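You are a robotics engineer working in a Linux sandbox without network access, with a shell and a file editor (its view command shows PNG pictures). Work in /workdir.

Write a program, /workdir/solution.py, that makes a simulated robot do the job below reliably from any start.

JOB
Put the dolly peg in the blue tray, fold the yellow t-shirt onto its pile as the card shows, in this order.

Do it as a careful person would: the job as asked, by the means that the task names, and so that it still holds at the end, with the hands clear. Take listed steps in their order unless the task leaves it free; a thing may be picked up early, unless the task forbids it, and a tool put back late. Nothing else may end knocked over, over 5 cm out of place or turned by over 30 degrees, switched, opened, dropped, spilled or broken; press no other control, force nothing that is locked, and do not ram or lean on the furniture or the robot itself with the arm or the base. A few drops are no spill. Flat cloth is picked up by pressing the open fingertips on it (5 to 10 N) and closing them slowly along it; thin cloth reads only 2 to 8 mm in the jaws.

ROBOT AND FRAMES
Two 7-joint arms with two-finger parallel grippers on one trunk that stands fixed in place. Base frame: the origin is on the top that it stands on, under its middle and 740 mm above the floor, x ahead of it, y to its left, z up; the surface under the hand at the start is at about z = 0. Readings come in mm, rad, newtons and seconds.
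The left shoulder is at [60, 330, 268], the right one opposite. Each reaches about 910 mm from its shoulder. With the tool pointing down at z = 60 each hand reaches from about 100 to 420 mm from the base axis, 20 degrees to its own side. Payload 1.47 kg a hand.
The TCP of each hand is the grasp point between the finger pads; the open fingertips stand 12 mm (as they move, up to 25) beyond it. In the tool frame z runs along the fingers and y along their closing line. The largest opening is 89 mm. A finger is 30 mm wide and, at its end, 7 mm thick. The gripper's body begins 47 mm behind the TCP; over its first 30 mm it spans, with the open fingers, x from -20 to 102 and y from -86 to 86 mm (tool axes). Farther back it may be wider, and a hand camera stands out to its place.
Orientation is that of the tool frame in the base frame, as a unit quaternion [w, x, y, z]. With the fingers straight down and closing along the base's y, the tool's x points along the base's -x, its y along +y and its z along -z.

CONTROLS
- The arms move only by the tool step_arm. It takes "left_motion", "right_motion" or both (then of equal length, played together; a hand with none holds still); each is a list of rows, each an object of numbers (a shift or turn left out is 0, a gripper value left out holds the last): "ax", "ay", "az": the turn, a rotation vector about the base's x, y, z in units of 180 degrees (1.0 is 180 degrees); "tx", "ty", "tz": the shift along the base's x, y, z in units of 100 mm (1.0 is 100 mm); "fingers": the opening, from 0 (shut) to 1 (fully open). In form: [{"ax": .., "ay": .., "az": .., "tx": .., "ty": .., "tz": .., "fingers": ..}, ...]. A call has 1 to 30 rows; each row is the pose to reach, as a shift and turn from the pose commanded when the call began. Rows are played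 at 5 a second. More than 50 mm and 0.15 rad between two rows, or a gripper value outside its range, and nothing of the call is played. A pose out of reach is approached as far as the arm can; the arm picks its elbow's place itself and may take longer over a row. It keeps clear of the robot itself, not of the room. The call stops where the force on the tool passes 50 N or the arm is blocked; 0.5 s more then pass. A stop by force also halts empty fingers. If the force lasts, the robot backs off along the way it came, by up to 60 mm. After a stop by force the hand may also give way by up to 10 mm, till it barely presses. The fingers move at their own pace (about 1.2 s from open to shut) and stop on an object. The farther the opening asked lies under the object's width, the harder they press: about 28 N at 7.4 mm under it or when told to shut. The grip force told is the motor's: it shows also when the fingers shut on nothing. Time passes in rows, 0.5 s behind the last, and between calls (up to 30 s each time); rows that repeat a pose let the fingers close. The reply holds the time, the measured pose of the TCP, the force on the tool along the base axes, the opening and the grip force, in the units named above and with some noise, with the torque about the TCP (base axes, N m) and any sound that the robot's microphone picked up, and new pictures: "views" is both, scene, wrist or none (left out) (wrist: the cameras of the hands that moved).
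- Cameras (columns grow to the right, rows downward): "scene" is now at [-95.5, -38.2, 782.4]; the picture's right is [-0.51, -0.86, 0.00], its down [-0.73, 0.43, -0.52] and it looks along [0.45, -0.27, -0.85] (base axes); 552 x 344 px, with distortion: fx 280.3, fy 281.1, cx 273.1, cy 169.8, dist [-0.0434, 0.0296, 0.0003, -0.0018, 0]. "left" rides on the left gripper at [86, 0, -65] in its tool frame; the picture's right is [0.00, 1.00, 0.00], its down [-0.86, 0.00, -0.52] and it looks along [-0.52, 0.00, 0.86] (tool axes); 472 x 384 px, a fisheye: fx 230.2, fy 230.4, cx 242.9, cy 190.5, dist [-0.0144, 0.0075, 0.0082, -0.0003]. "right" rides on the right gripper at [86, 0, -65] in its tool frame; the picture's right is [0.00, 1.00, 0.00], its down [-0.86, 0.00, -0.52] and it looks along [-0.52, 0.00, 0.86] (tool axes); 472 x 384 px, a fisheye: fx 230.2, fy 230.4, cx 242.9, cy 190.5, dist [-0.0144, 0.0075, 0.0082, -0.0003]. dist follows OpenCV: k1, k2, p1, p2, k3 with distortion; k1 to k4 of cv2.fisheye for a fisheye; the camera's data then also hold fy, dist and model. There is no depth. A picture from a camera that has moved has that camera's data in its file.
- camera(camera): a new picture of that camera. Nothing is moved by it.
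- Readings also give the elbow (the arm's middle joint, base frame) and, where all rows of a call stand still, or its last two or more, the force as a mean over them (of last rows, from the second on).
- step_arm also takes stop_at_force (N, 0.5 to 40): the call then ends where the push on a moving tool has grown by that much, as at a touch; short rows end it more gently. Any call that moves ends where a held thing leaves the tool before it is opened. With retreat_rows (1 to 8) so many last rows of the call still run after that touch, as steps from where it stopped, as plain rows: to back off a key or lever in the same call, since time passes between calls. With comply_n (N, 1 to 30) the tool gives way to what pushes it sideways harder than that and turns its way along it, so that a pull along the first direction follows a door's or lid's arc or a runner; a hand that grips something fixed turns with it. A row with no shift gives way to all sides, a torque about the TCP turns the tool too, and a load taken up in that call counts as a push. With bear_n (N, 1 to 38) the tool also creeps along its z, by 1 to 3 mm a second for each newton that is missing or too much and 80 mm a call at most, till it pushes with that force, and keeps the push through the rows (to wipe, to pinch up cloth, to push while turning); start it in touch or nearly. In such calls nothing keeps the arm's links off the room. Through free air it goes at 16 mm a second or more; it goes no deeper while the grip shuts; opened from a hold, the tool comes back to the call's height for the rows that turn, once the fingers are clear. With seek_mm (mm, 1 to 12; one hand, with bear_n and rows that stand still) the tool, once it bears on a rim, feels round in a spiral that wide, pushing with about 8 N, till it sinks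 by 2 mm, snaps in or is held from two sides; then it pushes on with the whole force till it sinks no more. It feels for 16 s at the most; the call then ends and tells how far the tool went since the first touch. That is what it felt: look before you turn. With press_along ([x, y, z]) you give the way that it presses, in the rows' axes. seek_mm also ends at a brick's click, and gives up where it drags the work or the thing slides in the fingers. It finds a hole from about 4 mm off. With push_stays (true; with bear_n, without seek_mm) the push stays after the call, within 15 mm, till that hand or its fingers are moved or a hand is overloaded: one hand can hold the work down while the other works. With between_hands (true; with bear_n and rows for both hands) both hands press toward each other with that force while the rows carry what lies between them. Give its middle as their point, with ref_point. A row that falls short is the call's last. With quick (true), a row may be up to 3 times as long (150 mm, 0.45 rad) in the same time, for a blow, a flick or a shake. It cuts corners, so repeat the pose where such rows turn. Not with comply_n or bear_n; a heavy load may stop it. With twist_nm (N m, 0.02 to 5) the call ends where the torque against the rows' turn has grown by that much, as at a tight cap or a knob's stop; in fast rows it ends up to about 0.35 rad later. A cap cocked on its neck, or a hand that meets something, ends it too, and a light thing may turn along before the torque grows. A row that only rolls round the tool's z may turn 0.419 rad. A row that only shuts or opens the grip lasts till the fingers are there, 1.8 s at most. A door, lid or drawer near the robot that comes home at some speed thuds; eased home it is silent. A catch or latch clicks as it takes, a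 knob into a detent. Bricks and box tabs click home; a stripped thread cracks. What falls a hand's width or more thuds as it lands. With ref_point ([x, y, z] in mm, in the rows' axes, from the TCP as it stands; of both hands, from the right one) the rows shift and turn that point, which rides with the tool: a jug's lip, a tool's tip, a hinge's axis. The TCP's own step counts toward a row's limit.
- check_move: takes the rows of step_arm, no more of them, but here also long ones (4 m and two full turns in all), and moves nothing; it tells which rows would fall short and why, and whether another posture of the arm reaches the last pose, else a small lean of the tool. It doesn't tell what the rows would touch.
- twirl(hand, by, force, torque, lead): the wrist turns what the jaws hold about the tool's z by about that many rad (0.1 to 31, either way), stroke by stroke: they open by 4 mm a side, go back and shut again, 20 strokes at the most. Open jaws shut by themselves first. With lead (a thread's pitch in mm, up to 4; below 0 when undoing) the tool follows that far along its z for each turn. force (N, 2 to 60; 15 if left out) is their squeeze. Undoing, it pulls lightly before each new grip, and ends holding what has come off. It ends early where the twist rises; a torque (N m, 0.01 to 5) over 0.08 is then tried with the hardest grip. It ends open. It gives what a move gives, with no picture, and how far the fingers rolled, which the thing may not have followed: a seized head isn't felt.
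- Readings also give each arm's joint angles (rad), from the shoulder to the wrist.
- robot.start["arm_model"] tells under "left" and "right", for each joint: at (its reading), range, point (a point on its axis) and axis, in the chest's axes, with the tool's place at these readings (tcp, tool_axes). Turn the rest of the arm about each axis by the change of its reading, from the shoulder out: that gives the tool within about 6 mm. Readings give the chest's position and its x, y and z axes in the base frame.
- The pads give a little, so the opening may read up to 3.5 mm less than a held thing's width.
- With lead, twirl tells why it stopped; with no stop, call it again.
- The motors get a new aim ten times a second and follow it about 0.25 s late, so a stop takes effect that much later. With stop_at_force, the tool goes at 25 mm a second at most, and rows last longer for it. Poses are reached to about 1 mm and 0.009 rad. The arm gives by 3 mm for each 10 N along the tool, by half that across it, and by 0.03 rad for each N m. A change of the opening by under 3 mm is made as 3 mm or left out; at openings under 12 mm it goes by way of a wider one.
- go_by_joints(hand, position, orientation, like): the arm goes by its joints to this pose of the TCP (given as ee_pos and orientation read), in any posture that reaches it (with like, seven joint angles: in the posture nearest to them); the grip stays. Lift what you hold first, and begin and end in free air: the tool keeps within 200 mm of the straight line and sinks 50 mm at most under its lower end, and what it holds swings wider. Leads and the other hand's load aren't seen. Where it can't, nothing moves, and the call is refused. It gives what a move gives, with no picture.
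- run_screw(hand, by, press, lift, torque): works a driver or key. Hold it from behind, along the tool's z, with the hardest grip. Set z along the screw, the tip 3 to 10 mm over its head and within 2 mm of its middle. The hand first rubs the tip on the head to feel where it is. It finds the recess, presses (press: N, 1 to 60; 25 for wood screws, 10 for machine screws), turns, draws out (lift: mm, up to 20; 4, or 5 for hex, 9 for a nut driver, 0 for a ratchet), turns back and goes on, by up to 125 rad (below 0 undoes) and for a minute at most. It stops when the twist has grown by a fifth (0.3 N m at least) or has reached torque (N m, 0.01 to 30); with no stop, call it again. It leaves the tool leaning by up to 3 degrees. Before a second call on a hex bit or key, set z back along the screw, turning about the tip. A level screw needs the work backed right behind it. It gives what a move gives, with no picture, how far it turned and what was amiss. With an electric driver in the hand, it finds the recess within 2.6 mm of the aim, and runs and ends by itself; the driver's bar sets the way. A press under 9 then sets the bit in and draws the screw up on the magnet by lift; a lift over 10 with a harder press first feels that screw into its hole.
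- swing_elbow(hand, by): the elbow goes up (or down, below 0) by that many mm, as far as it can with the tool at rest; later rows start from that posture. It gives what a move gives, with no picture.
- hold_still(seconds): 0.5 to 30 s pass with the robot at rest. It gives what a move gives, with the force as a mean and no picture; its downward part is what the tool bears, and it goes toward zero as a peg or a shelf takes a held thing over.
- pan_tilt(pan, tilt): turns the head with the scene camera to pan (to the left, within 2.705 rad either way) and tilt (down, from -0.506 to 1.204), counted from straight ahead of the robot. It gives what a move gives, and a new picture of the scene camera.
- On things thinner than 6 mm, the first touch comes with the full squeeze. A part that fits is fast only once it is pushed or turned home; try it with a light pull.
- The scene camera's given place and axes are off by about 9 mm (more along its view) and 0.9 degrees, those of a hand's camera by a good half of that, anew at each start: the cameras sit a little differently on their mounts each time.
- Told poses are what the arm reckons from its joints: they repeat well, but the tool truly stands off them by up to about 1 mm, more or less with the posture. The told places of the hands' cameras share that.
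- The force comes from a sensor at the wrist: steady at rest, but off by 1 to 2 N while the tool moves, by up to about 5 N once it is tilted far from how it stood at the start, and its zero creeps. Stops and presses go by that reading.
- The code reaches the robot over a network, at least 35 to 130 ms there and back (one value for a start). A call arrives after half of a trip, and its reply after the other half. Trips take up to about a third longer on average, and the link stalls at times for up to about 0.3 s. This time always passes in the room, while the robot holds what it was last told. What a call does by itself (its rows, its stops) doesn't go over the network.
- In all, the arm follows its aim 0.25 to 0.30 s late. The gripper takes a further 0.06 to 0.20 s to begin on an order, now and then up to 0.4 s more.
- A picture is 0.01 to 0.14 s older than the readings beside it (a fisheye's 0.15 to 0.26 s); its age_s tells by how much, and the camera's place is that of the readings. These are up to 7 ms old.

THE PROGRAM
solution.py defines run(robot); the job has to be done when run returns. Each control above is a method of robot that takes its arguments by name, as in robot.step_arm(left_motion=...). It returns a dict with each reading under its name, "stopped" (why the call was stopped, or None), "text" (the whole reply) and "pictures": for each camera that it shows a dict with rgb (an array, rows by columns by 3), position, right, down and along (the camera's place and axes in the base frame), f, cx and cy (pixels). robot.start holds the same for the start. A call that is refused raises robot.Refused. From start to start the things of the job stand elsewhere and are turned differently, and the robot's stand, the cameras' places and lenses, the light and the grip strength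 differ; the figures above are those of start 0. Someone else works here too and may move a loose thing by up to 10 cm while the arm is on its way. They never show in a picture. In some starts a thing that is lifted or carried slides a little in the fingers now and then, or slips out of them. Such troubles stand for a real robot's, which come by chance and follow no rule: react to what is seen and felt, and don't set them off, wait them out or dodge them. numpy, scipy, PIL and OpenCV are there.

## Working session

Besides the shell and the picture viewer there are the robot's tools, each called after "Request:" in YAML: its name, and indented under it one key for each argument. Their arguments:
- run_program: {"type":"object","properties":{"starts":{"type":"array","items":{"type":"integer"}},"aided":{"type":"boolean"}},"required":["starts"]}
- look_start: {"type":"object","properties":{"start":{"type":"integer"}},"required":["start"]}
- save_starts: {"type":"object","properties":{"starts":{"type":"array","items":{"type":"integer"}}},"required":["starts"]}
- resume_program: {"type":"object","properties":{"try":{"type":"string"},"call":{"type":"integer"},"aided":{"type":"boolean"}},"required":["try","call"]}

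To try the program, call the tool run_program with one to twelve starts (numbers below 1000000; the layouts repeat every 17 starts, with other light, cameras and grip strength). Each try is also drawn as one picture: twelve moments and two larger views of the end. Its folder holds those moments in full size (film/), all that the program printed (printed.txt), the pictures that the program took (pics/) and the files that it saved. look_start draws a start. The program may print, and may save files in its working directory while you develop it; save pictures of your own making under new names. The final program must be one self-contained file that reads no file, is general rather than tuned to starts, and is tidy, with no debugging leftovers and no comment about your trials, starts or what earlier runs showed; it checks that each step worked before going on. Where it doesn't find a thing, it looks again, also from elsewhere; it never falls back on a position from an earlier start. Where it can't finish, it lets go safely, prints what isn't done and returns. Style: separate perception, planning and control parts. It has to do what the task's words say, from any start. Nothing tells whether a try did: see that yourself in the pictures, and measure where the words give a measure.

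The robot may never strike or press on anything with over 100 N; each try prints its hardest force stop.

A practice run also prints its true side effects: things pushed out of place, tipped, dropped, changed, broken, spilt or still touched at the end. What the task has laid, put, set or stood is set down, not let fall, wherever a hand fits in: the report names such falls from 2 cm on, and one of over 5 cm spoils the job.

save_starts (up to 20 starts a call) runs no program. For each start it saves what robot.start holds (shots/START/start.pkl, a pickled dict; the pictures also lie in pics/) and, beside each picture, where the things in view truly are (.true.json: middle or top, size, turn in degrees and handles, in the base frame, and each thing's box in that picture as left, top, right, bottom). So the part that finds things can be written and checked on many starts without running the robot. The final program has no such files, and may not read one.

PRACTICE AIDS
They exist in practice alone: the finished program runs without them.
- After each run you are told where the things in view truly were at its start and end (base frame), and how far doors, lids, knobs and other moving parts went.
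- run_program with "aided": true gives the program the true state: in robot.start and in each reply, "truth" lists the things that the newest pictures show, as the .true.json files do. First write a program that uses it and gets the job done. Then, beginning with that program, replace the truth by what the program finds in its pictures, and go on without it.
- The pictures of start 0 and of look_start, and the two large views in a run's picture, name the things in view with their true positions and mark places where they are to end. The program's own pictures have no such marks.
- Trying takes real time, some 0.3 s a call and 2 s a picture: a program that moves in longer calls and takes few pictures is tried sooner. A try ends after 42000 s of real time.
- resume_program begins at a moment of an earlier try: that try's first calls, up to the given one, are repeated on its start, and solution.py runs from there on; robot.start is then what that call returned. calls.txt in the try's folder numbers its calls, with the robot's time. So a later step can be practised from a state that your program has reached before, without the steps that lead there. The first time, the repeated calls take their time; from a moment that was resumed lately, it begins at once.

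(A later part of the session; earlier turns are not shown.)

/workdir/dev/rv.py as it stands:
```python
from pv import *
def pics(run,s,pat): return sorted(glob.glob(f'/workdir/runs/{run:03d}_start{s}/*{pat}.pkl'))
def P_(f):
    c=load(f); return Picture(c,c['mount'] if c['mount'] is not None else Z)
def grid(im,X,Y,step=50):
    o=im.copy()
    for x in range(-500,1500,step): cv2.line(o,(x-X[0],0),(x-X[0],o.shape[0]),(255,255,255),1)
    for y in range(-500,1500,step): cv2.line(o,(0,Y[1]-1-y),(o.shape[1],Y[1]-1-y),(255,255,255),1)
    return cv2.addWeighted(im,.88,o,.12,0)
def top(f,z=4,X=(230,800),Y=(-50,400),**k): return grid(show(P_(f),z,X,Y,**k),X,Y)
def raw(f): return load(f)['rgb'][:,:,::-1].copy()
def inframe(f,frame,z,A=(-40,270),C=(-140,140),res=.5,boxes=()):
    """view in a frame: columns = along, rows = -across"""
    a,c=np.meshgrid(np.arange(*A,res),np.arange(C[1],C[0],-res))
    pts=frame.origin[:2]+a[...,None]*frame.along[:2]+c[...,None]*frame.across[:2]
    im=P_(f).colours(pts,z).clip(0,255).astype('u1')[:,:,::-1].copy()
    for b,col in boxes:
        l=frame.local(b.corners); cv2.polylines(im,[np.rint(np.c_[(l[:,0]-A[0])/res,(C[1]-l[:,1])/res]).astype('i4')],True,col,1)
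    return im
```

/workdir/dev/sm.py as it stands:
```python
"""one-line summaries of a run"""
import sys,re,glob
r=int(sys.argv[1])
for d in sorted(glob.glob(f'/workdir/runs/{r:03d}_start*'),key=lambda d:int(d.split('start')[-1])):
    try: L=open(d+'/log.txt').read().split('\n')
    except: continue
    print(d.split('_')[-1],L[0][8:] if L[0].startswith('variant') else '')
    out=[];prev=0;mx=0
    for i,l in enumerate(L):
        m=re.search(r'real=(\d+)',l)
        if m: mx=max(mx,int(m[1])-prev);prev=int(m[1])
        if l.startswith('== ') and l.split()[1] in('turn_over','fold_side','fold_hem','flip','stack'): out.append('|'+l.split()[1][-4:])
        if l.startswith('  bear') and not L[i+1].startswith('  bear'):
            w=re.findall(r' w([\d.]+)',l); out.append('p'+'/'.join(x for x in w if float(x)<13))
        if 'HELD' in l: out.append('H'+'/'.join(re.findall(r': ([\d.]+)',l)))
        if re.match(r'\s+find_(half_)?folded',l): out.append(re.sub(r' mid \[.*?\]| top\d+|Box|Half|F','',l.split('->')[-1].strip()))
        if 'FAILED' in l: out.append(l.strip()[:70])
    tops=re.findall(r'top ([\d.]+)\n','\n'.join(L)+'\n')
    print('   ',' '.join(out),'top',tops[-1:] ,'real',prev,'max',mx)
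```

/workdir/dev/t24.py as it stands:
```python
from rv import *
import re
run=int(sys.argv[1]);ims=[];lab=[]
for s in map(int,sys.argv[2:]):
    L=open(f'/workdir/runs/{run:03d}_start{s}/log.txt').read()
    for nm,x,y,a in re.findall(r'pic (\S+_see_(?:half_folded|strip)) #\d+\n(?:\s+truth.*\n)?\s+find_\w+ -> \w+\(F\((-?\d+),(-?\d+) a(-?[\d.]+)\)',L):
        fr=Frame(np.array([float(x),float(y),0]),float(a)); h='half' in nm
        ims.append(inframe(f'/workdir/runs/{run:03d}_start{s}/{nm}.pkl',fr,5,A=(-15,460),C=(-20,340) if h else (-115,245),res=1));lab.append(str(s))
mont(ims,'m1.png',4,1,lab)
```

Request:
run_program:
  starts: [17,18,19,20,23,24,26,27,28,29,30,32]
  aided: true

```text
start 17: the program ran to its end; ended at 268 s after 199 calls; force stops 0; side effects: none; picture: runs/027_start17/film.png
truly, at the start (base frame, mm): dolly peg middle [642.0, -356.0, 8.0], turned -111.0 degrees; dolly tray top [206.0, 18.0, 4.0], turned 109.0 degrees; yellow t-shirt middle [377.0, -259.0, 2.0], its own corners (two of the hem, then the upper outer ends) [[659.0, -213.0, 2.0], [424.0, 22.0, 2.0], [118.0, -162.0, 3.0], [475.0, -519.0, 3.0]], the middle of its top edge [234.0, -402.0, 2.0], 100% lying open; folding card middle [363.0, -704.0, 133.0], turned 128.0 degrees; blue tray middle [206.0, 18.0, 15.0], turned 109.0 degrees; folded yellow t-shirt middle [725.0, -537.0, 31.0], turned 108.0 degrees; folded yellow t-shirt middle [733.0, -542.0, 10.0], turned 106.0 degrees
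truly, at the end (base frame, mm): dolly peg middle [203.0, 16.0, 12.0], turned -160.0 degrees; dolly tray top [206.0, 18.0, 4.0], turned 109.0 degrees; yellow t-shirt middle [738.0, -529.0, 54.0], its own corners (two of the hem, then the upper outer ends) [[657.0, -608.0, 46.0], [624.0, -498.0, 47.0], [720.0, -580.0, 50.0], [685.0, -477.0, 56.0]], the middle of its top edge [630.0, -556.0, 43.0], 27% lying open; folded yellow t-shirt middle [725.0, -537.0, 31.0], turned 108.0 degrees; folded yellow t-shirt middle [733.0, -542.0, 10.0], turned 106.0 degrees; folding card middle [363.0, -704.0, 133.0], turned 128.0 degrees; blue tray middle [206.0, 18.0, 15.0], turned 109.0 degrees

start 18: the program ran to its end; ended at 278 s after 197 calls; force stops 0; side effects: none; picture: runs/027_start18/film.png
truly, at the start (base frame, mm): dolly peg middle [668.0, -346.0, 8.0], turned 178.0 degrees; dolly tray top [348.0, -30.0, 4.0], turned 130.0 degrees; yellow t-shirt middle [413.0, -294.0, 2.0], its own corners (two of the hem, then the upper outer ends) [[694.0, -248.0, 2.0], [459.0, -13.0, 2.0], [153.0, -197.0, 3.0], [510.0, -554.0, 3.0]], the middle of its top edge [269.0, -438.0, 2.0], 100% lying open; blue tray middle [348.0, -30.0, 15.0], turned 130.0 degrees; folding card middle [314.0, -692.0, 133.0], turned 138.0 degrees; folded yellow t-shirt middle [725.0, -583.0, 31.0], turned 122.0 degrees; folded yellow t-shirt middle [727.0, -583.0, 10.0], turned 119.0 degrees
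truly, at the end (base frame, mm): dolly peg middle [351.0, -29.0, 12.0], turned -140.0 degrees; dolly tray top [348.0, -30.0, 4.0], turned 130.0 degrees; yellow t-shirt middle [727.0, -570.0, 53.0], its own corners (two of the hem, then the upper outer ends) [[681.0, -685.0, 45.0], [612.0, -580.0, 46.0], [685.0, -623.0, 47.0], [671.0, -537.0, 56.0]], the middle of its top edge [635.0, -637.0, 43.0], 28% lying open; folded yellow t-shirt middle [729.0, -590.0, 31.0], turned 121.0 degrees; folded yellow t-shirt middle [727.0, -583.0, 10.0], turned 119.0 degrees; blue tray middle [348.0, -30.0, 15.0], turned 130.0 degrees; folding card middle [314.0, -692.0, 133.0], turned 138.0 degrees

start 19: the program ran to its end; ended at 301 s after 220 calls; force stops 0; side effects: none; picture: runs/027_start19/film.png
truly, at the start (base frame, mm): dolly peg middle [711.0, -318.0, 8.0], turned -131.0 degrees; dolly tray top [211.0, -72.0, 4.0], turned 130.0 degrees; yellow t-shirt middle [413.0, -294.0, 2.0], its own corners (two of the hem, then the upper outer ends) [[694.0, -248.0, 2.0], [459.0, -13.0, 2.0], [153.0, -197.0, 3.0], [510.0, -554.0, 3.0]], the middle of its top edge [269.0, -438.0, 2.0], 100% lying open; folding card middle [452.0, -780.0, 133.0], turned 129.0 degrees; blue tray middle [211.0, -72.0, 15.0], turned 130.0 degrees; folded yellow t-shirt middle [687.0, -603.0, 31.0], turned 130.0 degrees; folded yellow t-shirt middle [687.0, -600.0, 10.0], turned 127.0 degrees
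truly, at the end (base frame, mm): dolly peg middle [208.0, -74.0, 12.0], turned -140.0 degrees; dolly tray top [211.0, -72.0, 4.0], turned 130.0 degrees; yellow t-shirt middle [699.0, -595.0, 54.0], its own corners (two of the hem, then the upper outer ends) [[672.0, -709.0, 47.0], [600.0, -591.0, 47.0], [698.0, -663.0, 51.0], [623.0, -565.0, 72.0]], the middle of its top edge [600.0, -667.0, 43.0], 29% lying open; folded yellow t-shirt middle [691.0, -607.0, 31.0], turned 129.0 degrees; folded yellow t-shirt middle [687.0, -601.0, 10.0], turned 127.0 degrees; folding card middle [452.0, -780.0, 133.0], turned 129.0 degrees

start 20: the program ran to its end; ended at 286 s after 196 calls; force stops 0; side effects: none; picture: runs/027_start20/film.png
truly, at the start (base frame, mm): dolly peg middle [622.0, -398.0, 8.0], turned -128.0 degrees; dolly tray top [297.0, 28.0, 4.0], turned 142.0 degrees; yellow t-shirt middle [413.0, -294.0, 2.0], its own corners (two of the hem, then the upper outer ends) [[694.0, -248.0, 2.0], [459.0, -13.0, 2.0], [153.0, -197.0, 3.0], [510.0, -554.0, 3.0]], the middle of its top edge [269.0, -438.0, 2.0], 100% lying open; blue tray middle [297.0, 28.0, 15.0], turned 142.0 degrees; folding card middle [478.0, -796.0, 133.0], turned 123.0 degrees; folded yellow t-shirt middle [735.0, -554.0, 31.0], turned 130.0 degrees
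truly, at the end (base frame, mm): dolly peg middle [298.0, 27.0, 12.0], turned -128.0 degrees; dolly tray top [297.0, 28.0, 4.0], turned 142.0 degrees; yellow t-shirt middle [739.0, -540.0, 53.0], its own corners (two of the hem, then the upper outer ends) [[705.0, -662.0, 48.0], [623.0, -568.0, 46.0], [710.0, -599.0, 47.0], [676.0, -514.0, 57.0]], the middle of its top edge [658.0, -616.0, 43.0], 28% lying open; folded yellow t-shirt middle [735.0, -554.0, 31.0], turned 130.0 degrees; folded yellow t-shirt middle [735.0, -552.0, 10.0], turned 127.0 degrees; blue tray middle [297.0, 28.0, 15.0], turned 142.0 degrees; folding card middle [478.0, -796.0, 133.0], turned 123.0 degrees

start 23: the program ran to its end; ended at 297 s after 200 calls; force stops 0; side effects: none; picture: runs/027_start23/film.png
truly, at the start (base frame, mm): dolly peg middle [729.0, -387.0, 8.0], turned -127.0 degrees; dolly tray top [202.0, -37.0, 4.0], turned 167.0 degrees; yellow t-shirt middle [413.0, -294.0, 2.0], its own corners (two of the hem, then the upper outer ends) [[694.0, -248.0, 2.0], [459.0, -13.0, 2.0], [153.0, -197.0, 3.0], [510.0, -554.0, 3.0]], the middle of its top edge [269.0, -438.0, 2.0], 100% lying open; blue tray middle [202.0, -37.0, 15.0], turned 167.0 degrees; folding card middle [468.0, -789.0, 133.0], turned 139.0 degrees
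truly, at the end (base frame, mm): dolly peg middle [202.0, -41.0, 12.0], turned -103.0 degrees; dolly tray top [202.0, -37.0, 4.0], turned 167.0 degrees; yellow t-shirt middle [750.0, -605.0, 53.0], its own corners (two of the hem, then the upper outer ends) [[776.0, -719.0, 43.0], [662.0, -674.0, 46.0], [777.0, -650.0, 49.0], [686.0, -636.0, 56.0]], the middle of its top edge [720.0, -715.0, 43.0], 28% lying open; folded yellow t-shirt middle [752.0, -619.0, 31.0], turned 163.0 degrees; folded yellow t-shirt middle [753.0, -616.0, 10.0], turned 160.0 degrees; folding card middle [468.0, -789.0, 133.0], turned 139.0 degrees

start 24: the program ran to its end; ended at 284 s after 205 calls; force stops 0; side effects: none; picture: runs/027_start24/film.png
truly, at the start (base frame, mm): dolly peg middle [662.0, -328.0, 8.0], turned -173.0 degrees; dolly tray top [266.0, 59.0, 4.0], turned 153.0 degrees; yellow t-shirt middle [377.0, -259.0, 2.0], its own corners (two of the hem, then the upper outer ends) [[659.0, -213.0, 2.0], [424.0, 22.0, 2.0], [118.0, -162.0, 3.0], [475.0, -519.0, 3.0]], the middle of its top edge [234.0, -402.0, 2.0], 100% lying open; folding card middle [360.0, -714.0, 133.0], turned 143.0 degrees; blue tray middle [266.0, 59.0, 15.0], turned 153.0 degrees; folded yellow t-shirt middle [746.0, -534.0, 31.0], turned 161.0 degrees; folded yellow t-shirt middle [748.0, -531.0, 10.0], turned 159.0 degrees
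truly, at the end (base frame, mm): dolly peg middle [265.0, 56.0, 12.0], turned -117.0 degrees; dolly tray top [266.0, 59.0, 4.0], turned 153.0 degrees; yellow t-shirt middle [745.0, -518.0, 54.0], its own corners (two of the hem, then the upper outer ends) [[774.0, -625.0, 43.0], [676.0, -602.0, 46.0], [738.0, -587.0, 55.0], [679.0, -526.0, 58.0]], the middle of its top edge [722.0, -625.0, 43.0], 27% lying open; folded yellow t-shirt middle [746.0, -534.0, 31.0], turned 161.0 degrees; folded yellow t-shirt middle [748.0, -531.0, 10.0], turned 159.0 degrees; blue tray middle [266.0, 59.0, 15.0], turned 153.0 degrees; folding card middle [360.0, -714.0, 133.0], turned 143.0 degrees

start 26: the program ran to its end; ended at 276 s after 200 calls; force stops 0; side effects: none; picture: runs/027_start26/film.png
truly, at the start (base frame, mm): dolly peg middle [630.0, -435.0, 8.0], turned -126.0 degrees; dolly tray top [198.0, -33.0, 4.0], turned 161.0 degrees; yellow t-shirt middle [413.0, -294.0, 2.0], its own corners (two of the hem, then the upper outer ends) [[694.0, -248.0, 2.0], [459.0, -13.0, 2.0], [153.0, -197.0, 3.0], [510.0, -554.0, 3.0]], the middle of its top edge [269.0, -438.0, 2.0], 100% lying open; blue tray middle [198.0, -33.0, 15.0], turned 161.0 degrees; folding card middle [429.0, -807.0, 133.0], turned 131.0 degrees
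truly, at the end (base frame, mm): dolly peg middle [198.0, -36.0, 12.0], turned -109.0 degrees; dolly tray top [198.0, -33.0, 4.0], turned 161.0 degrees; yellow t-shirt middle [744.0, -590.0, 53.0], its own corners (two of the hem, then the upper outer ends) [[681.0, -705.0, 43.0], [639.0, -592.0, 46.0], [718.0, -649.0, 47.0], [695.0, -535.0, 62.0]], the middle of its top edge [636.0, -628.0, 43.0], 28% lying open; folded yellow t-shirt middle [739.0, -597.0, 31.0], turned 111.0 degrees; folded yellow t-shirt middle [746.0, -602.0, 10.0], turned 108.0 degrees; folding card middle [429.0, -807.0, 133.0], turned 131.0 degrees

start 27: the program ran to its end; ended at 284 s after 214 calls; force stops 0; side effects: none; picture: runs/027_start27/film.png
truly, at the start (base frame, mm): dolly peg middle [635.0, -478.0, 8.0], turned -126.0 degrees; dolly tray top [242.0, -54.0, 4.0], turned 140.0 degrees; yellow t-shirt middle [413.0, -294.0, 2.0], its own corners (two of the hem, then the upper outer ends) [[694.0, -248.0, 2.0], [459.0, -13.0, 2.0], [153.0, -197.0, 3.0], [510.0, -554.0, 3.0]], the middle of its top edge [269.0, -438.0, 2.0], 100% lying open; folding card middle [295.0, -668.0, 133.0], turned 137.0 degrees; blue tray middle [242.0, -54.0, 15.0], turned 140.0 degrees; folded yellow t-shirt middle [768.0, -602.0, 31.0], turned 103.0 degrees; folded yellow t-shirt middle [775.0, -607.0, 10.0], turned 100.0 degrees
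truly, at the end (base frame, mm): dolly peg middle [240.0, -57.0, 12.0], turned -131.0 degrees; dolly tray top [242.0, -54.0, 4.0], turned 140.0 degrees; yellow t-shirt middle [778.0, -603.0, 55.0], its own corners (two of the hem, then the upper outer ends) [[696.0, -679.0, 43.0], [673.0, -573.0, 47.0], [711.0, -586.0, 52.0], [742.0, -574.0, 61.0]], the middle of its top edge [677.0, -661.0, 43.0], 30% lying open; folded yellow t-shirt middle [768.0, -602.0, 31.0], turned 103.0 degrees; folded yellow t-shirt middle [775.0, -607.0, 10.0], turned 100.0 degrees; blue tray middle [242.0, -54.0, 15.0], turned 140.0 degrees
Not done: folding the yellow t-shirt onto its pile (it lies on the pile, but with a corner 26 mm off).

start 28: the program ran to its end; ended at 307 s after 213 calls; force stops 0; side effects: none; picture: runs/027_start28/film.png
truly, at the start (base frame, mm): dolly peg middle [641.0, -484.0, 8.0], turned -136.0 degrees; dolly tray top [181.0, -54.0, 4.0], turned 126.0 degrees; yellow t-shirt middle [413.0, -294.0, 2.0], its own corners (two of the hem, then the upper outer ends) [[694.0, -248.0, 2.0], [459.0, -13.0, 2.0], [153.0, -197.0, 3.0], [510.0, -554.0, 3.0]], the middle of its top edge [269.0, -438.0, 2.0], 100% lying open; folding card middle [460.0, -747.0, 133.0], turned 133.0 degrees; blue tray middle [181.0, -54.0, 15.0], turned 126.0 degrees; folded yellow t-shirt middle [733.0, -619.0, 31.0], turned 143.0 degrees; folded yellow t-shirt middle [739.0, -625.0, 10.0], turned 141.0 degrees
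truly, at the end (base frame, mm): dolly peg middle [179.0, -57.0, 12.0], turned -144.0 degrees; dolly tray top [181.0, -54.0, 4.0], turned 126.0 degrees; yellow t-shirt middle [741.0, -610.0, 53.0], its own corners (two of the hem, then the upper outer ends) [[749.0, -745.0, 38.0], [631.0, -648.0, 46.0], [741.0, -665.0, 47.0], [676.0, -600.0, 56.0]], the middle of its top edge [661.0, -693.0, 43.0], 29% lying open; folded yellow t-shirt middle [733.0, -619.0, 31.0], turned 143.0 degrees; folded yellow t-shirt middle [739.0, -625.0, 10.0], turned 141.0 degrees; folding card middle [460.0, -747.0, 133.0], turned 133.0 degrees

start 29: the program ran to its end; ended at 274 s after 198 calls; force stops 0; side effects: none; picture: runs/027_start29/film.png
truly, at the start (base frame, mm): dolly peg middle [639.0, -313.0, 8.0], turned -111.0 degrees; dolly tray top [217.0, 12.0, 4.0], turned 113.0 degrees; yellow t-shirt middle [377.0, -259.0, 2.0], its own corners (two of the hem, then the upper outer ends) [[659.0, -213.0, 2.0], [424.0, 22.0, 2.0], [118.0, -162.0, 3.0], [475.0, -519.0, 3.0]], the middle of its top edge [234.0, -402.0, 2.0], 100% lying open; folding card middle [316.0, -659.0, 133.0], turned 134.0 degrees; blue tray middle [217.0, 12.0, 15.0], turned 113.0 degrees; folded yellow t-shirt middle [698.0, -562.0, 31.0], turned 147.0 degrees; folded yellow t-shirt middle [705.0, -568.0, 10.0], turned 144.0 degrees
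truly, at the end (base frame, mm): dolly peg middle [214.0, 10.0, 12.0], turned -157.0 degrees; dolly tray top [217.0, 12.0, 4.0], turned 113.0 degrees; yellow t-shirt middle [700.0, -548.0, 53.0], its own corners (two of the hem, then the upper outer ends) [[698.0, -668.0, 43.0], [585.0, -587.0, 47.0], [713.0, -590.0, 47.0], [620.0, -561.0, 55.0]], the middle of its top edge [633.0, -630.0, 48.0], 28% lying open; folded yellow t-shirt middle [698.0, -562.0, 31.0], turned 147.0 degrees; folded yellow t-shirt middle [705.0, -568.0, 10.0], turned 144.0 degrees; folding card middle [316.0, -659.0, 133.0], turned 134.0 degrees; blue tray middle [217.0, 12.0, 15.0], turned 113.0 degrees

start 30: the program ran to its end; ended at 280 s after 198 calls; force stops 0; side effects: none; picture: runs/027_start30/film.png
truly, at the start (base frame, mm): dolly peg middle [600.0, -334.0, 8.0], turned -145.0 degrees; dolly tray top [236.0, 24.0, 4.0], turned 117.0 degrees; yellow t-shirt middle [377.0, -259.0, 2.0], its own corners (two of the hem, then the upper outer ends) [[659.0, -213.0, 2.0], [424.0, 22.0, 2.0], [118.0, -162.0, 3.0], [475.0, -519.0, 3.0]], the middle of its top edge [234.0, -402.0, 2.0], 100% lying open; folding card middle [370.0, -722.0, 133.0], turned 133.0 degrees; blue tray middle [236.0, 24.0, 15.0], turned 117.0 degrees; folded yellow t-shirt middle [708.0, -550.0, 31.0], turned 103.0 degrees; folded yellow t-shirt middle [715.0, -554.0, 10.0], turned 100.0 degrees
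truly, at the end (base frame, mm): dolly peg middle [234.0, 22.0, 12.0], turned -153.0 degrees; dolly tray top [236.0, 24.0, 4.0], turned 117.0 degrees; yellow t-shirt middle [721.0, -544.0, 53.0], its own corners (two of the hem, then the upper outer ends) [[632.0, -623.0, 44.0], [607.0, -512.0, 46.0], [657.0, -575.0, 48.0], [675.0, -493.0, 58.0]], the middle of its top edge [619.0, -584.0, 43.0], 28% lying open; folded yellow t-shirt middle [709.0, -551.0, 31.0], turned 103.0 degrees; folded yellow t-shirt middle [715.0, -554.0, 10.0], turned 100.0 degrees; folding card middle [370.0, -722.0, 133.0], turned 133.0 degrees; blue tray middle [236.0, 24.0, 15.0], turned 117.0 degrees

start 32: the program ran to its end; ended at 279 s after 198 calls; force stops 0; side effects: none; picture: runs/027_start32/film.png
truly, at the start (base frame, mm): dolly peg middle [670.0, -335.0, 8.0], turned -120.0 degrees; dolly tray top [212.0, -24.0, 4.0], turned 150.0 degrees; yellow t-shirt middle [413.0, -294.0, 2.0], its own corners (two of the hem, then the upper outer ends) [[694.0, -248.0, 2.0], [459.0, -13.0, 2.0], [153.0, -197.0, 3.0], [510.0, -554.0, 3.0]], the middle of its top edge [269.0, -438.0, 2.0], 100% lying open; blue tray middle [212.0, -24.0, 15.0], turned 150.0 degrees; folding card middle [414.0, -779.0, 133.0], turned 130.0 degrees; folded yellow t-shirt middle [700.0, -620.0, 31.0], turned 114.0 degrees
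truly, at the end (base frame, mm): dolly peg middle [210.0, -27.0, 12.0], turned -121.0 degrees; dolly tray top [212.0, -24.0, 4.0], turned 150.0 degrees; yellow t-shirt middle [710.0, -611.0, 54.0], its own corners (two of the hem, then the upper outer ends) [[639.0, -721.0, 43.0], [590.0, -609.0, 46.0], [705.0, -663.0, 48.0], [652.0, -564.0, 58.0]], the middle of its top edge [605.0, -651.0, 43.0], 28% lying open; folded yellow t-shirt middle [700.0, -620.0, 31.0], turned 114.0 degrees; folded yellow t-shirt middle [707.0, -624.0, 10.0], turned 112.0 degrees; folding card middle [414.0, -779.0, 133.0], turned 130.0 degrees; blue tray middle [212.0, -24.0, 15.0], turned 150.0 degrees
```

```bash
cd /workdir/dev; export PYTHONPATH=.:$PYTHONPATH; python sm.py 27 | sed 's/|over.*corner/corner/'; python t28.py 27; python fin.py 27 17 18 19 20 23 24 26 27 28 29 30 32 | cut -d' ' -f1,3-
```

```text
start17 3 {'sg': 29, 'so': 30, 'sw': 36, 'cy': 1}
    corner [ -4. 239.] tip [326. 343.]) |side p H1.9/1.9 ((287,165 a-12.4) L437 W168) flank 87 |_hem p p H4.7/4.0 ((383,132 a-11.3) L219 W191) flank 97 |flip p p H8.7/7.1 ((616,319 a245.3) L218 W188) flank 95 |tack p p H6.5 top ['80.0'] real 6481 max 267
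start18 2 {'cy': 1}
    corner [ -2. 247.] tip [328. 343.]) |side p H2.8/1.6 ((358,171 a-14.1) L443 W171) flank 86 |_hem p p H4.8/4.4 ((382,159 a-11.9) L223 W192) flank 98 |flip p p H7.2/7.2 ((608,320 a251.3) L222 W192) flank 100 |tack p p H6.8 top ['78.0'] real 6634 max 218
start19 1 {'sg': 29, 'so': 30, 'sw': 36}
    corner [ -9. 239.] tip [324. 340.]) |side p p2.3 H3.9/2.3 ((305,162 a-11.3) L443 W165) flank 84 |_hem p p H2.3/3.9 ((376,136 a-11.7) L223 W176) flank 87 |flip p p H7.4/6.6 ((603,266 a255.5) L233 W181) flank 92 |tack p p p p H9.0 top ['81.0'] real 7479 max 321
start20 1 {'sg': 29, 'so': 30, 'sw': 36}
    corner [ -6. 245.] tip [326. 343.]) |side p H2.4/2.4 ((292,174 a-14.4) L442 W170) flank 86 |_hem p p H5.2/4.0 ((380,143 a-11.5) L223 W190) flank 97 |flip p p H7.2/8.0 ((607,327 a255.4) L225 W192) flank 99 |tack p p H6.0 top ['79.0'] real 6908 max 251
start23 2 {'cy': 1}
    corner [ -4. 242.] tip [319. 341.]) |side p H2.3/2.3 ((311,160 a-12.1) L440 W171) flank 87 |_hem p p H3.7/3.7 ((380,133 a-11.3) L218 W189) flank 94 |flip p p H7.1/7.1 ((603,262 a253.8) L222 W187) flank 94 |tack p p H6.9 top ['82.0'] real 7048 max 194
start24 3 {'sg': 29, 'so': 30, 'sw': 36, 'cy': 1}
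    corner [ -7. 240.] tip [323. 343.]) |side p p2.0 H4.0/2.0 ((284,171 a-13.5) L440 W163) flank 84 |_hem p p H5.6/4.4 ((376,132 a-9.4) L220 W187) flank 93 |flip p p H7.2/8.0 ((602,266 a256.9) L221 W188) flank 96 |tack p p H6.8 top ['79.0'] real 6915 max 278
start26 1 {'sg': 29, 'so': 30, 'sw': 36}
    corner [ -1. 253.] tip [333. 346.]) |side p H2.9/2.0 ((308,161 a-12.1) L443 W168) flank 85 |_hem p p H6.1/4.1 ((384,144 a-9.8) L223 W183) flank 93 |flip p p H6.7/7.5 ((613,322 a249.3) L228 W190) flank 98 |tack p p H7.2 top ['78.0'] real 6797 max 179
start27 2 {'cy': 1}
    corner [ -4. 240.] tip [318. 297.]) |side p H2.3/2.7 ((326,144 a-11.4) L440 W176) flank 85 |_hem p p H6.2/5.1 ((378,122 a-5.0) L220 W195) flank 98 |flip p p H6.6/8.2 ((628,314 a239.5) L228 W200) flank 102 |tack p p p p H6.6 top ['87.0'] real 7113 max 233
start28 1 {'sg': 29, 'so': 30, 'sw': 36}
    corner [ -7. 243.] tip [324. 342.]) |side p H2.8/2.0 ((284,166 a-12.7) L442 W171) flank 87 |_hem p p H4.5/4.8 ((384,142 a-14.7) L218 W191) flank 97 |flip p p H8.1/7.6 ((604,262 a253.1) L228 W200) flank 102 |tack p p p p H7.6 top ['77.0'] real 7253 max 219
start29 1 {'sg': 29, 'so': 30, 'sw': 36}
    corner [-10. 231.] tip [318. 343.]) |side p H2.3/2.0 ((286,160 a-11.4) L435 W175) flank 89 |_hem p p H6.1/6.1 ((381,142 a-12.5) L219 W195) flank 100 |flip p p H8.1/6.7 ((605,259 a250.9) L224 W197) flank 102 |tack p p H6.1 top ['83.0'] real 6434 max 214
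start30 1 {'sg': 29, 'so': 30, 'sw': 36}
    corner [ -4. 245.] tip [325. 342.]) |side p H2.4/1.6 ((290,165 a-12.1) L438 W172) flank 87 |_hem p p H4.8/4.4 ((378,139 a-8.4) L217 W193) flank 98 |flip p p H6.8/8.4 ((626,315 a245.1) L220 W192) flank 95 |tack p p H6.4 top ['75.0'] real 6786 max 282
start32 1 {'sg': 29, 'so': 30, 'sw': 36}
    corner [ -5. 246.] tip [328. 344.]) |side p H2.4/2.4 ((296,164 a-12.8) L444 W168) flank 85 |_hem p p H4.8/4.4 ((381,140 a-13.1) L223 W189) flank 96 |flip p p H7.3/7.3 ((604,314 a256.8) L220 W185) flank 94 |tack p p H6.8 top ['76.0'] real 6903 max 272
27 17 lean  -12  -5 d 696 out -0.82 | hull angle  -6.9 rect  -4.0 218x199 | along    1..224 across -103..96 cen [111.  -2.] top 80
27 18 lean  -14   5 d 718 out -0.61 | hull angle   3.9 rect   1.5 227x210 | along    4..231 across -119..90 cen [117. -14.] top 78
27 19 lean   -8   3 d 689 out -0.46 | hull angle  -3.5 rect  -3.5 233x196 | along   -4..232 across  -99..97 cen [113.  -3.] top 81
27 20 lean  -12   8 d 711 out -0.52 | hull angle   2.6 rect  -1.6 224x215 | along    1..225 across -114..102 cen [114.  -5.] top 79
27 23 lean    3  22 d 750 out 0.10 | hull angle  -2.6 rect  -3.1 225x204 | along   -0..226 across -107..97 cen [114.  -5.] top 82
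27 24 lean   -2  15 d 716 out -0.04 | hull angle   2.3 rect   0.6 222x208 | along   -2..220 across -113..95 cen [110.  -6.] top 79
27 26 lean  -18   4 d 729 out -0.74 | hull angle   4.9 rect  -1.6 225x205 | along    6..231 across  -99..105 cen [119.  -1.] top 78
27 27 lean  -22   4 d 758 out -0.83 | hull angle  10.1 rect  -0.3 227x225 | along    7..232 across -114..113 cen [117.   3.] top 87
27 28 lean   -7  19 d 732 out -0.24 | hull angle  -5.0 rect  -3.9 224x207 | along    0..231 across -102..107 cen [116.   4.] top 77
27 29 lean   -5   8 d 679 out -0.23 | hull angle  -0.9 rect  -3.2 218x210 | along    0..223 across -108..102 cen [112.  -4.] top 83
27 30 lean  -10  -7 d 685 out -0.85 | hull angle   3.4 rect  -0.3 222x209 | along   -0..222 across -109..101 cen [111.  -2.] top 75
27 32 lean  -13   3 d 702 out -0.66 | hull angle  -1.2 rect  -1.6 222x203 | along    3..226 across -102..101 cen [114.  -2.] top 76
17 pile moved [ 0.5 -0. ] 0 pts [[201, 47], [199, -68], [133, 39], [134, -69], [211, -11]] top 80.0 mid [100.  -4.]
18 pile moved [-0.5 -8. ] -1 pts [[205, 57], [210, -69], [169, 6], [137, -75], [219, -8]] top 78.0 mid [106. -18.]
19 pile moved [ 0.5 -6. ] -1 pts [[193, 67], [175, -70], [144, 48], [141, -75], [223, -11]] top 81.0 mid [101.  -4.]
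20 pile moved [ 0.5 -0. ] 0 pts [[207, 63], [209, -61], [163, 18], [134, -69], [213, -2]] top 79.0 mid [102.  -8.]
23 pile moved [-0.5 -0. ] 0 pts [[203, 52], [193, -70], [137, 33], [150, -58], [216, -3]] top 82.0 mid [102.  -6.]
24 pile moved [0.5 0. ] 0 pts [[191, 56], [202, -44], [167, 10], [129, -66], [208, 7]] top 79.0 mid [100.  -6.]
26 pile moved [ 0.5 -0. ] 0 pts [[207, 80], [206, -41], [153, 41], [133, -74], [222, -8]] top 78.0 mid [107.  -5.]
27 pile moved [ 0.5 -0. ] 0 pts [[202, 59], [201, -50], [166, -28], [134, -33], [216, 37]] top 87.0 mid [105.   3.]
28 pile moved [-0.5 -0. ] 0 pts [[205, 89], [199, -64], [146, 34], [134, -57], [217, -13]] top 77.0 mid [102.   1.]
29 pile moved [-0.5  0. ] 0 pts [[203, 58], [197, -81], [130, 28], [156, -66], [207, -17]] top 83.0 mid [102.  -6.]
30 pile moved [ 0.5 -1. ] 0 pts [[206, 53], [205, -61], [171, 12], [135, -64], [210, 12]] top 75.0 mid [101.  -4.]
32 pile moved [ 0.5 -0. ] 0 pts [[211, 67], [211, -55], [127, 41], [136, -71], [214, -10]] top 76.0 mid [102.  -4.]
```

View /workdir/dev/m1.png

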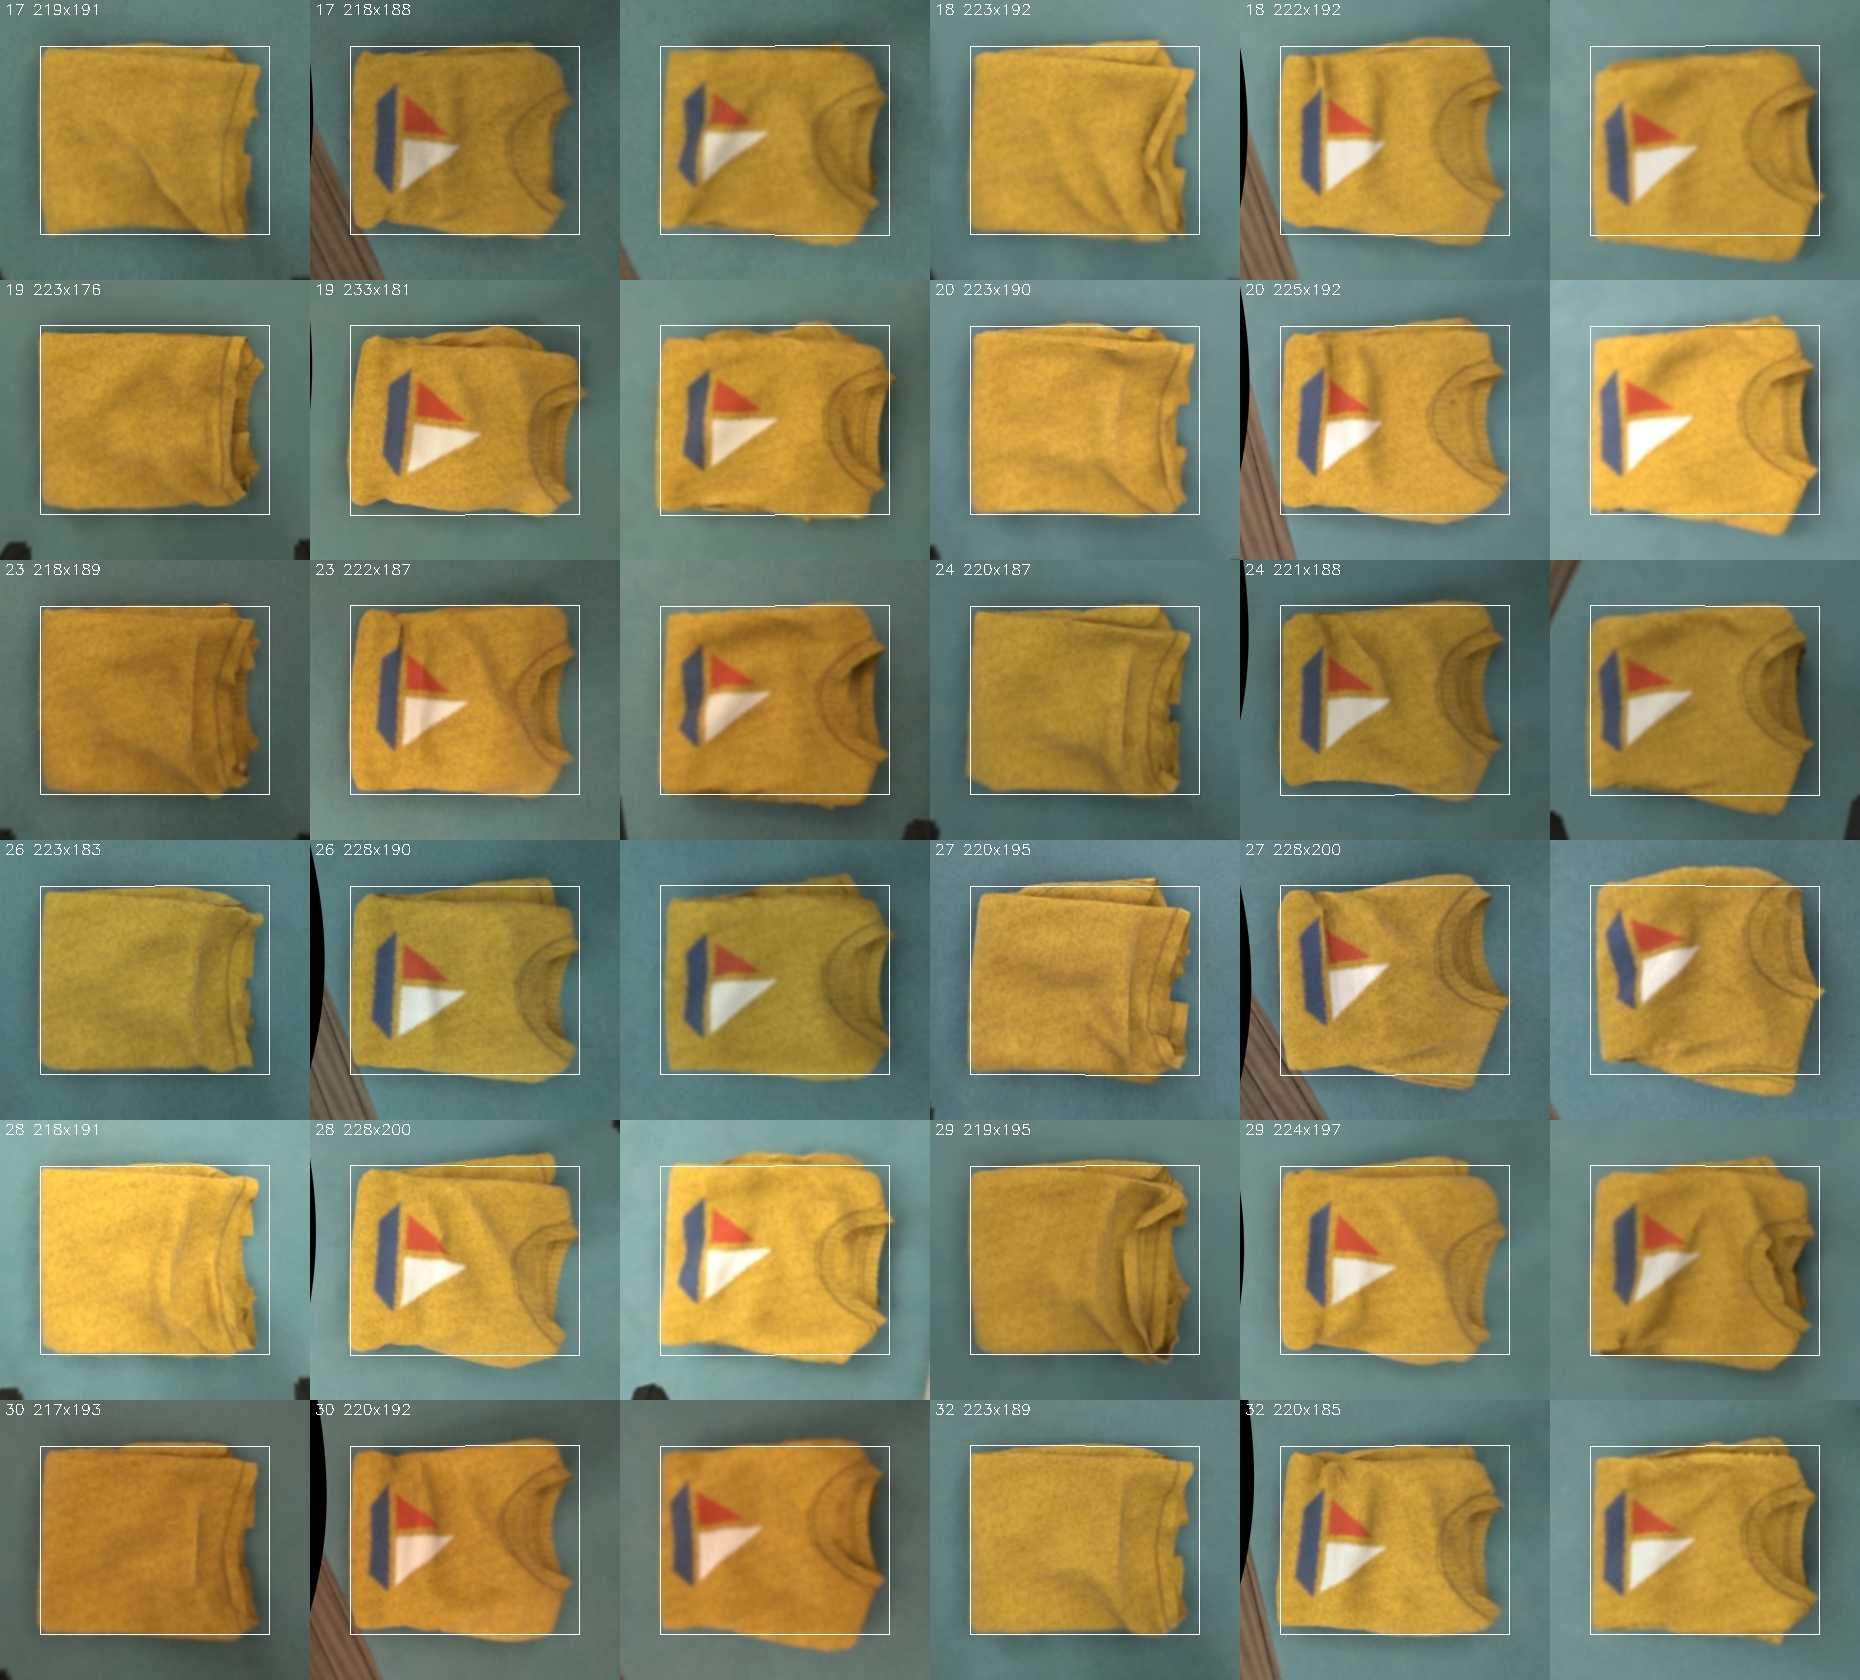

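```bash
cd /workdir/dev; export PYTHONPATH=.:$PYTHONPATH; python t24.py 27 17 18 19 20 24 27 28 30
```

```text
(no output)
```

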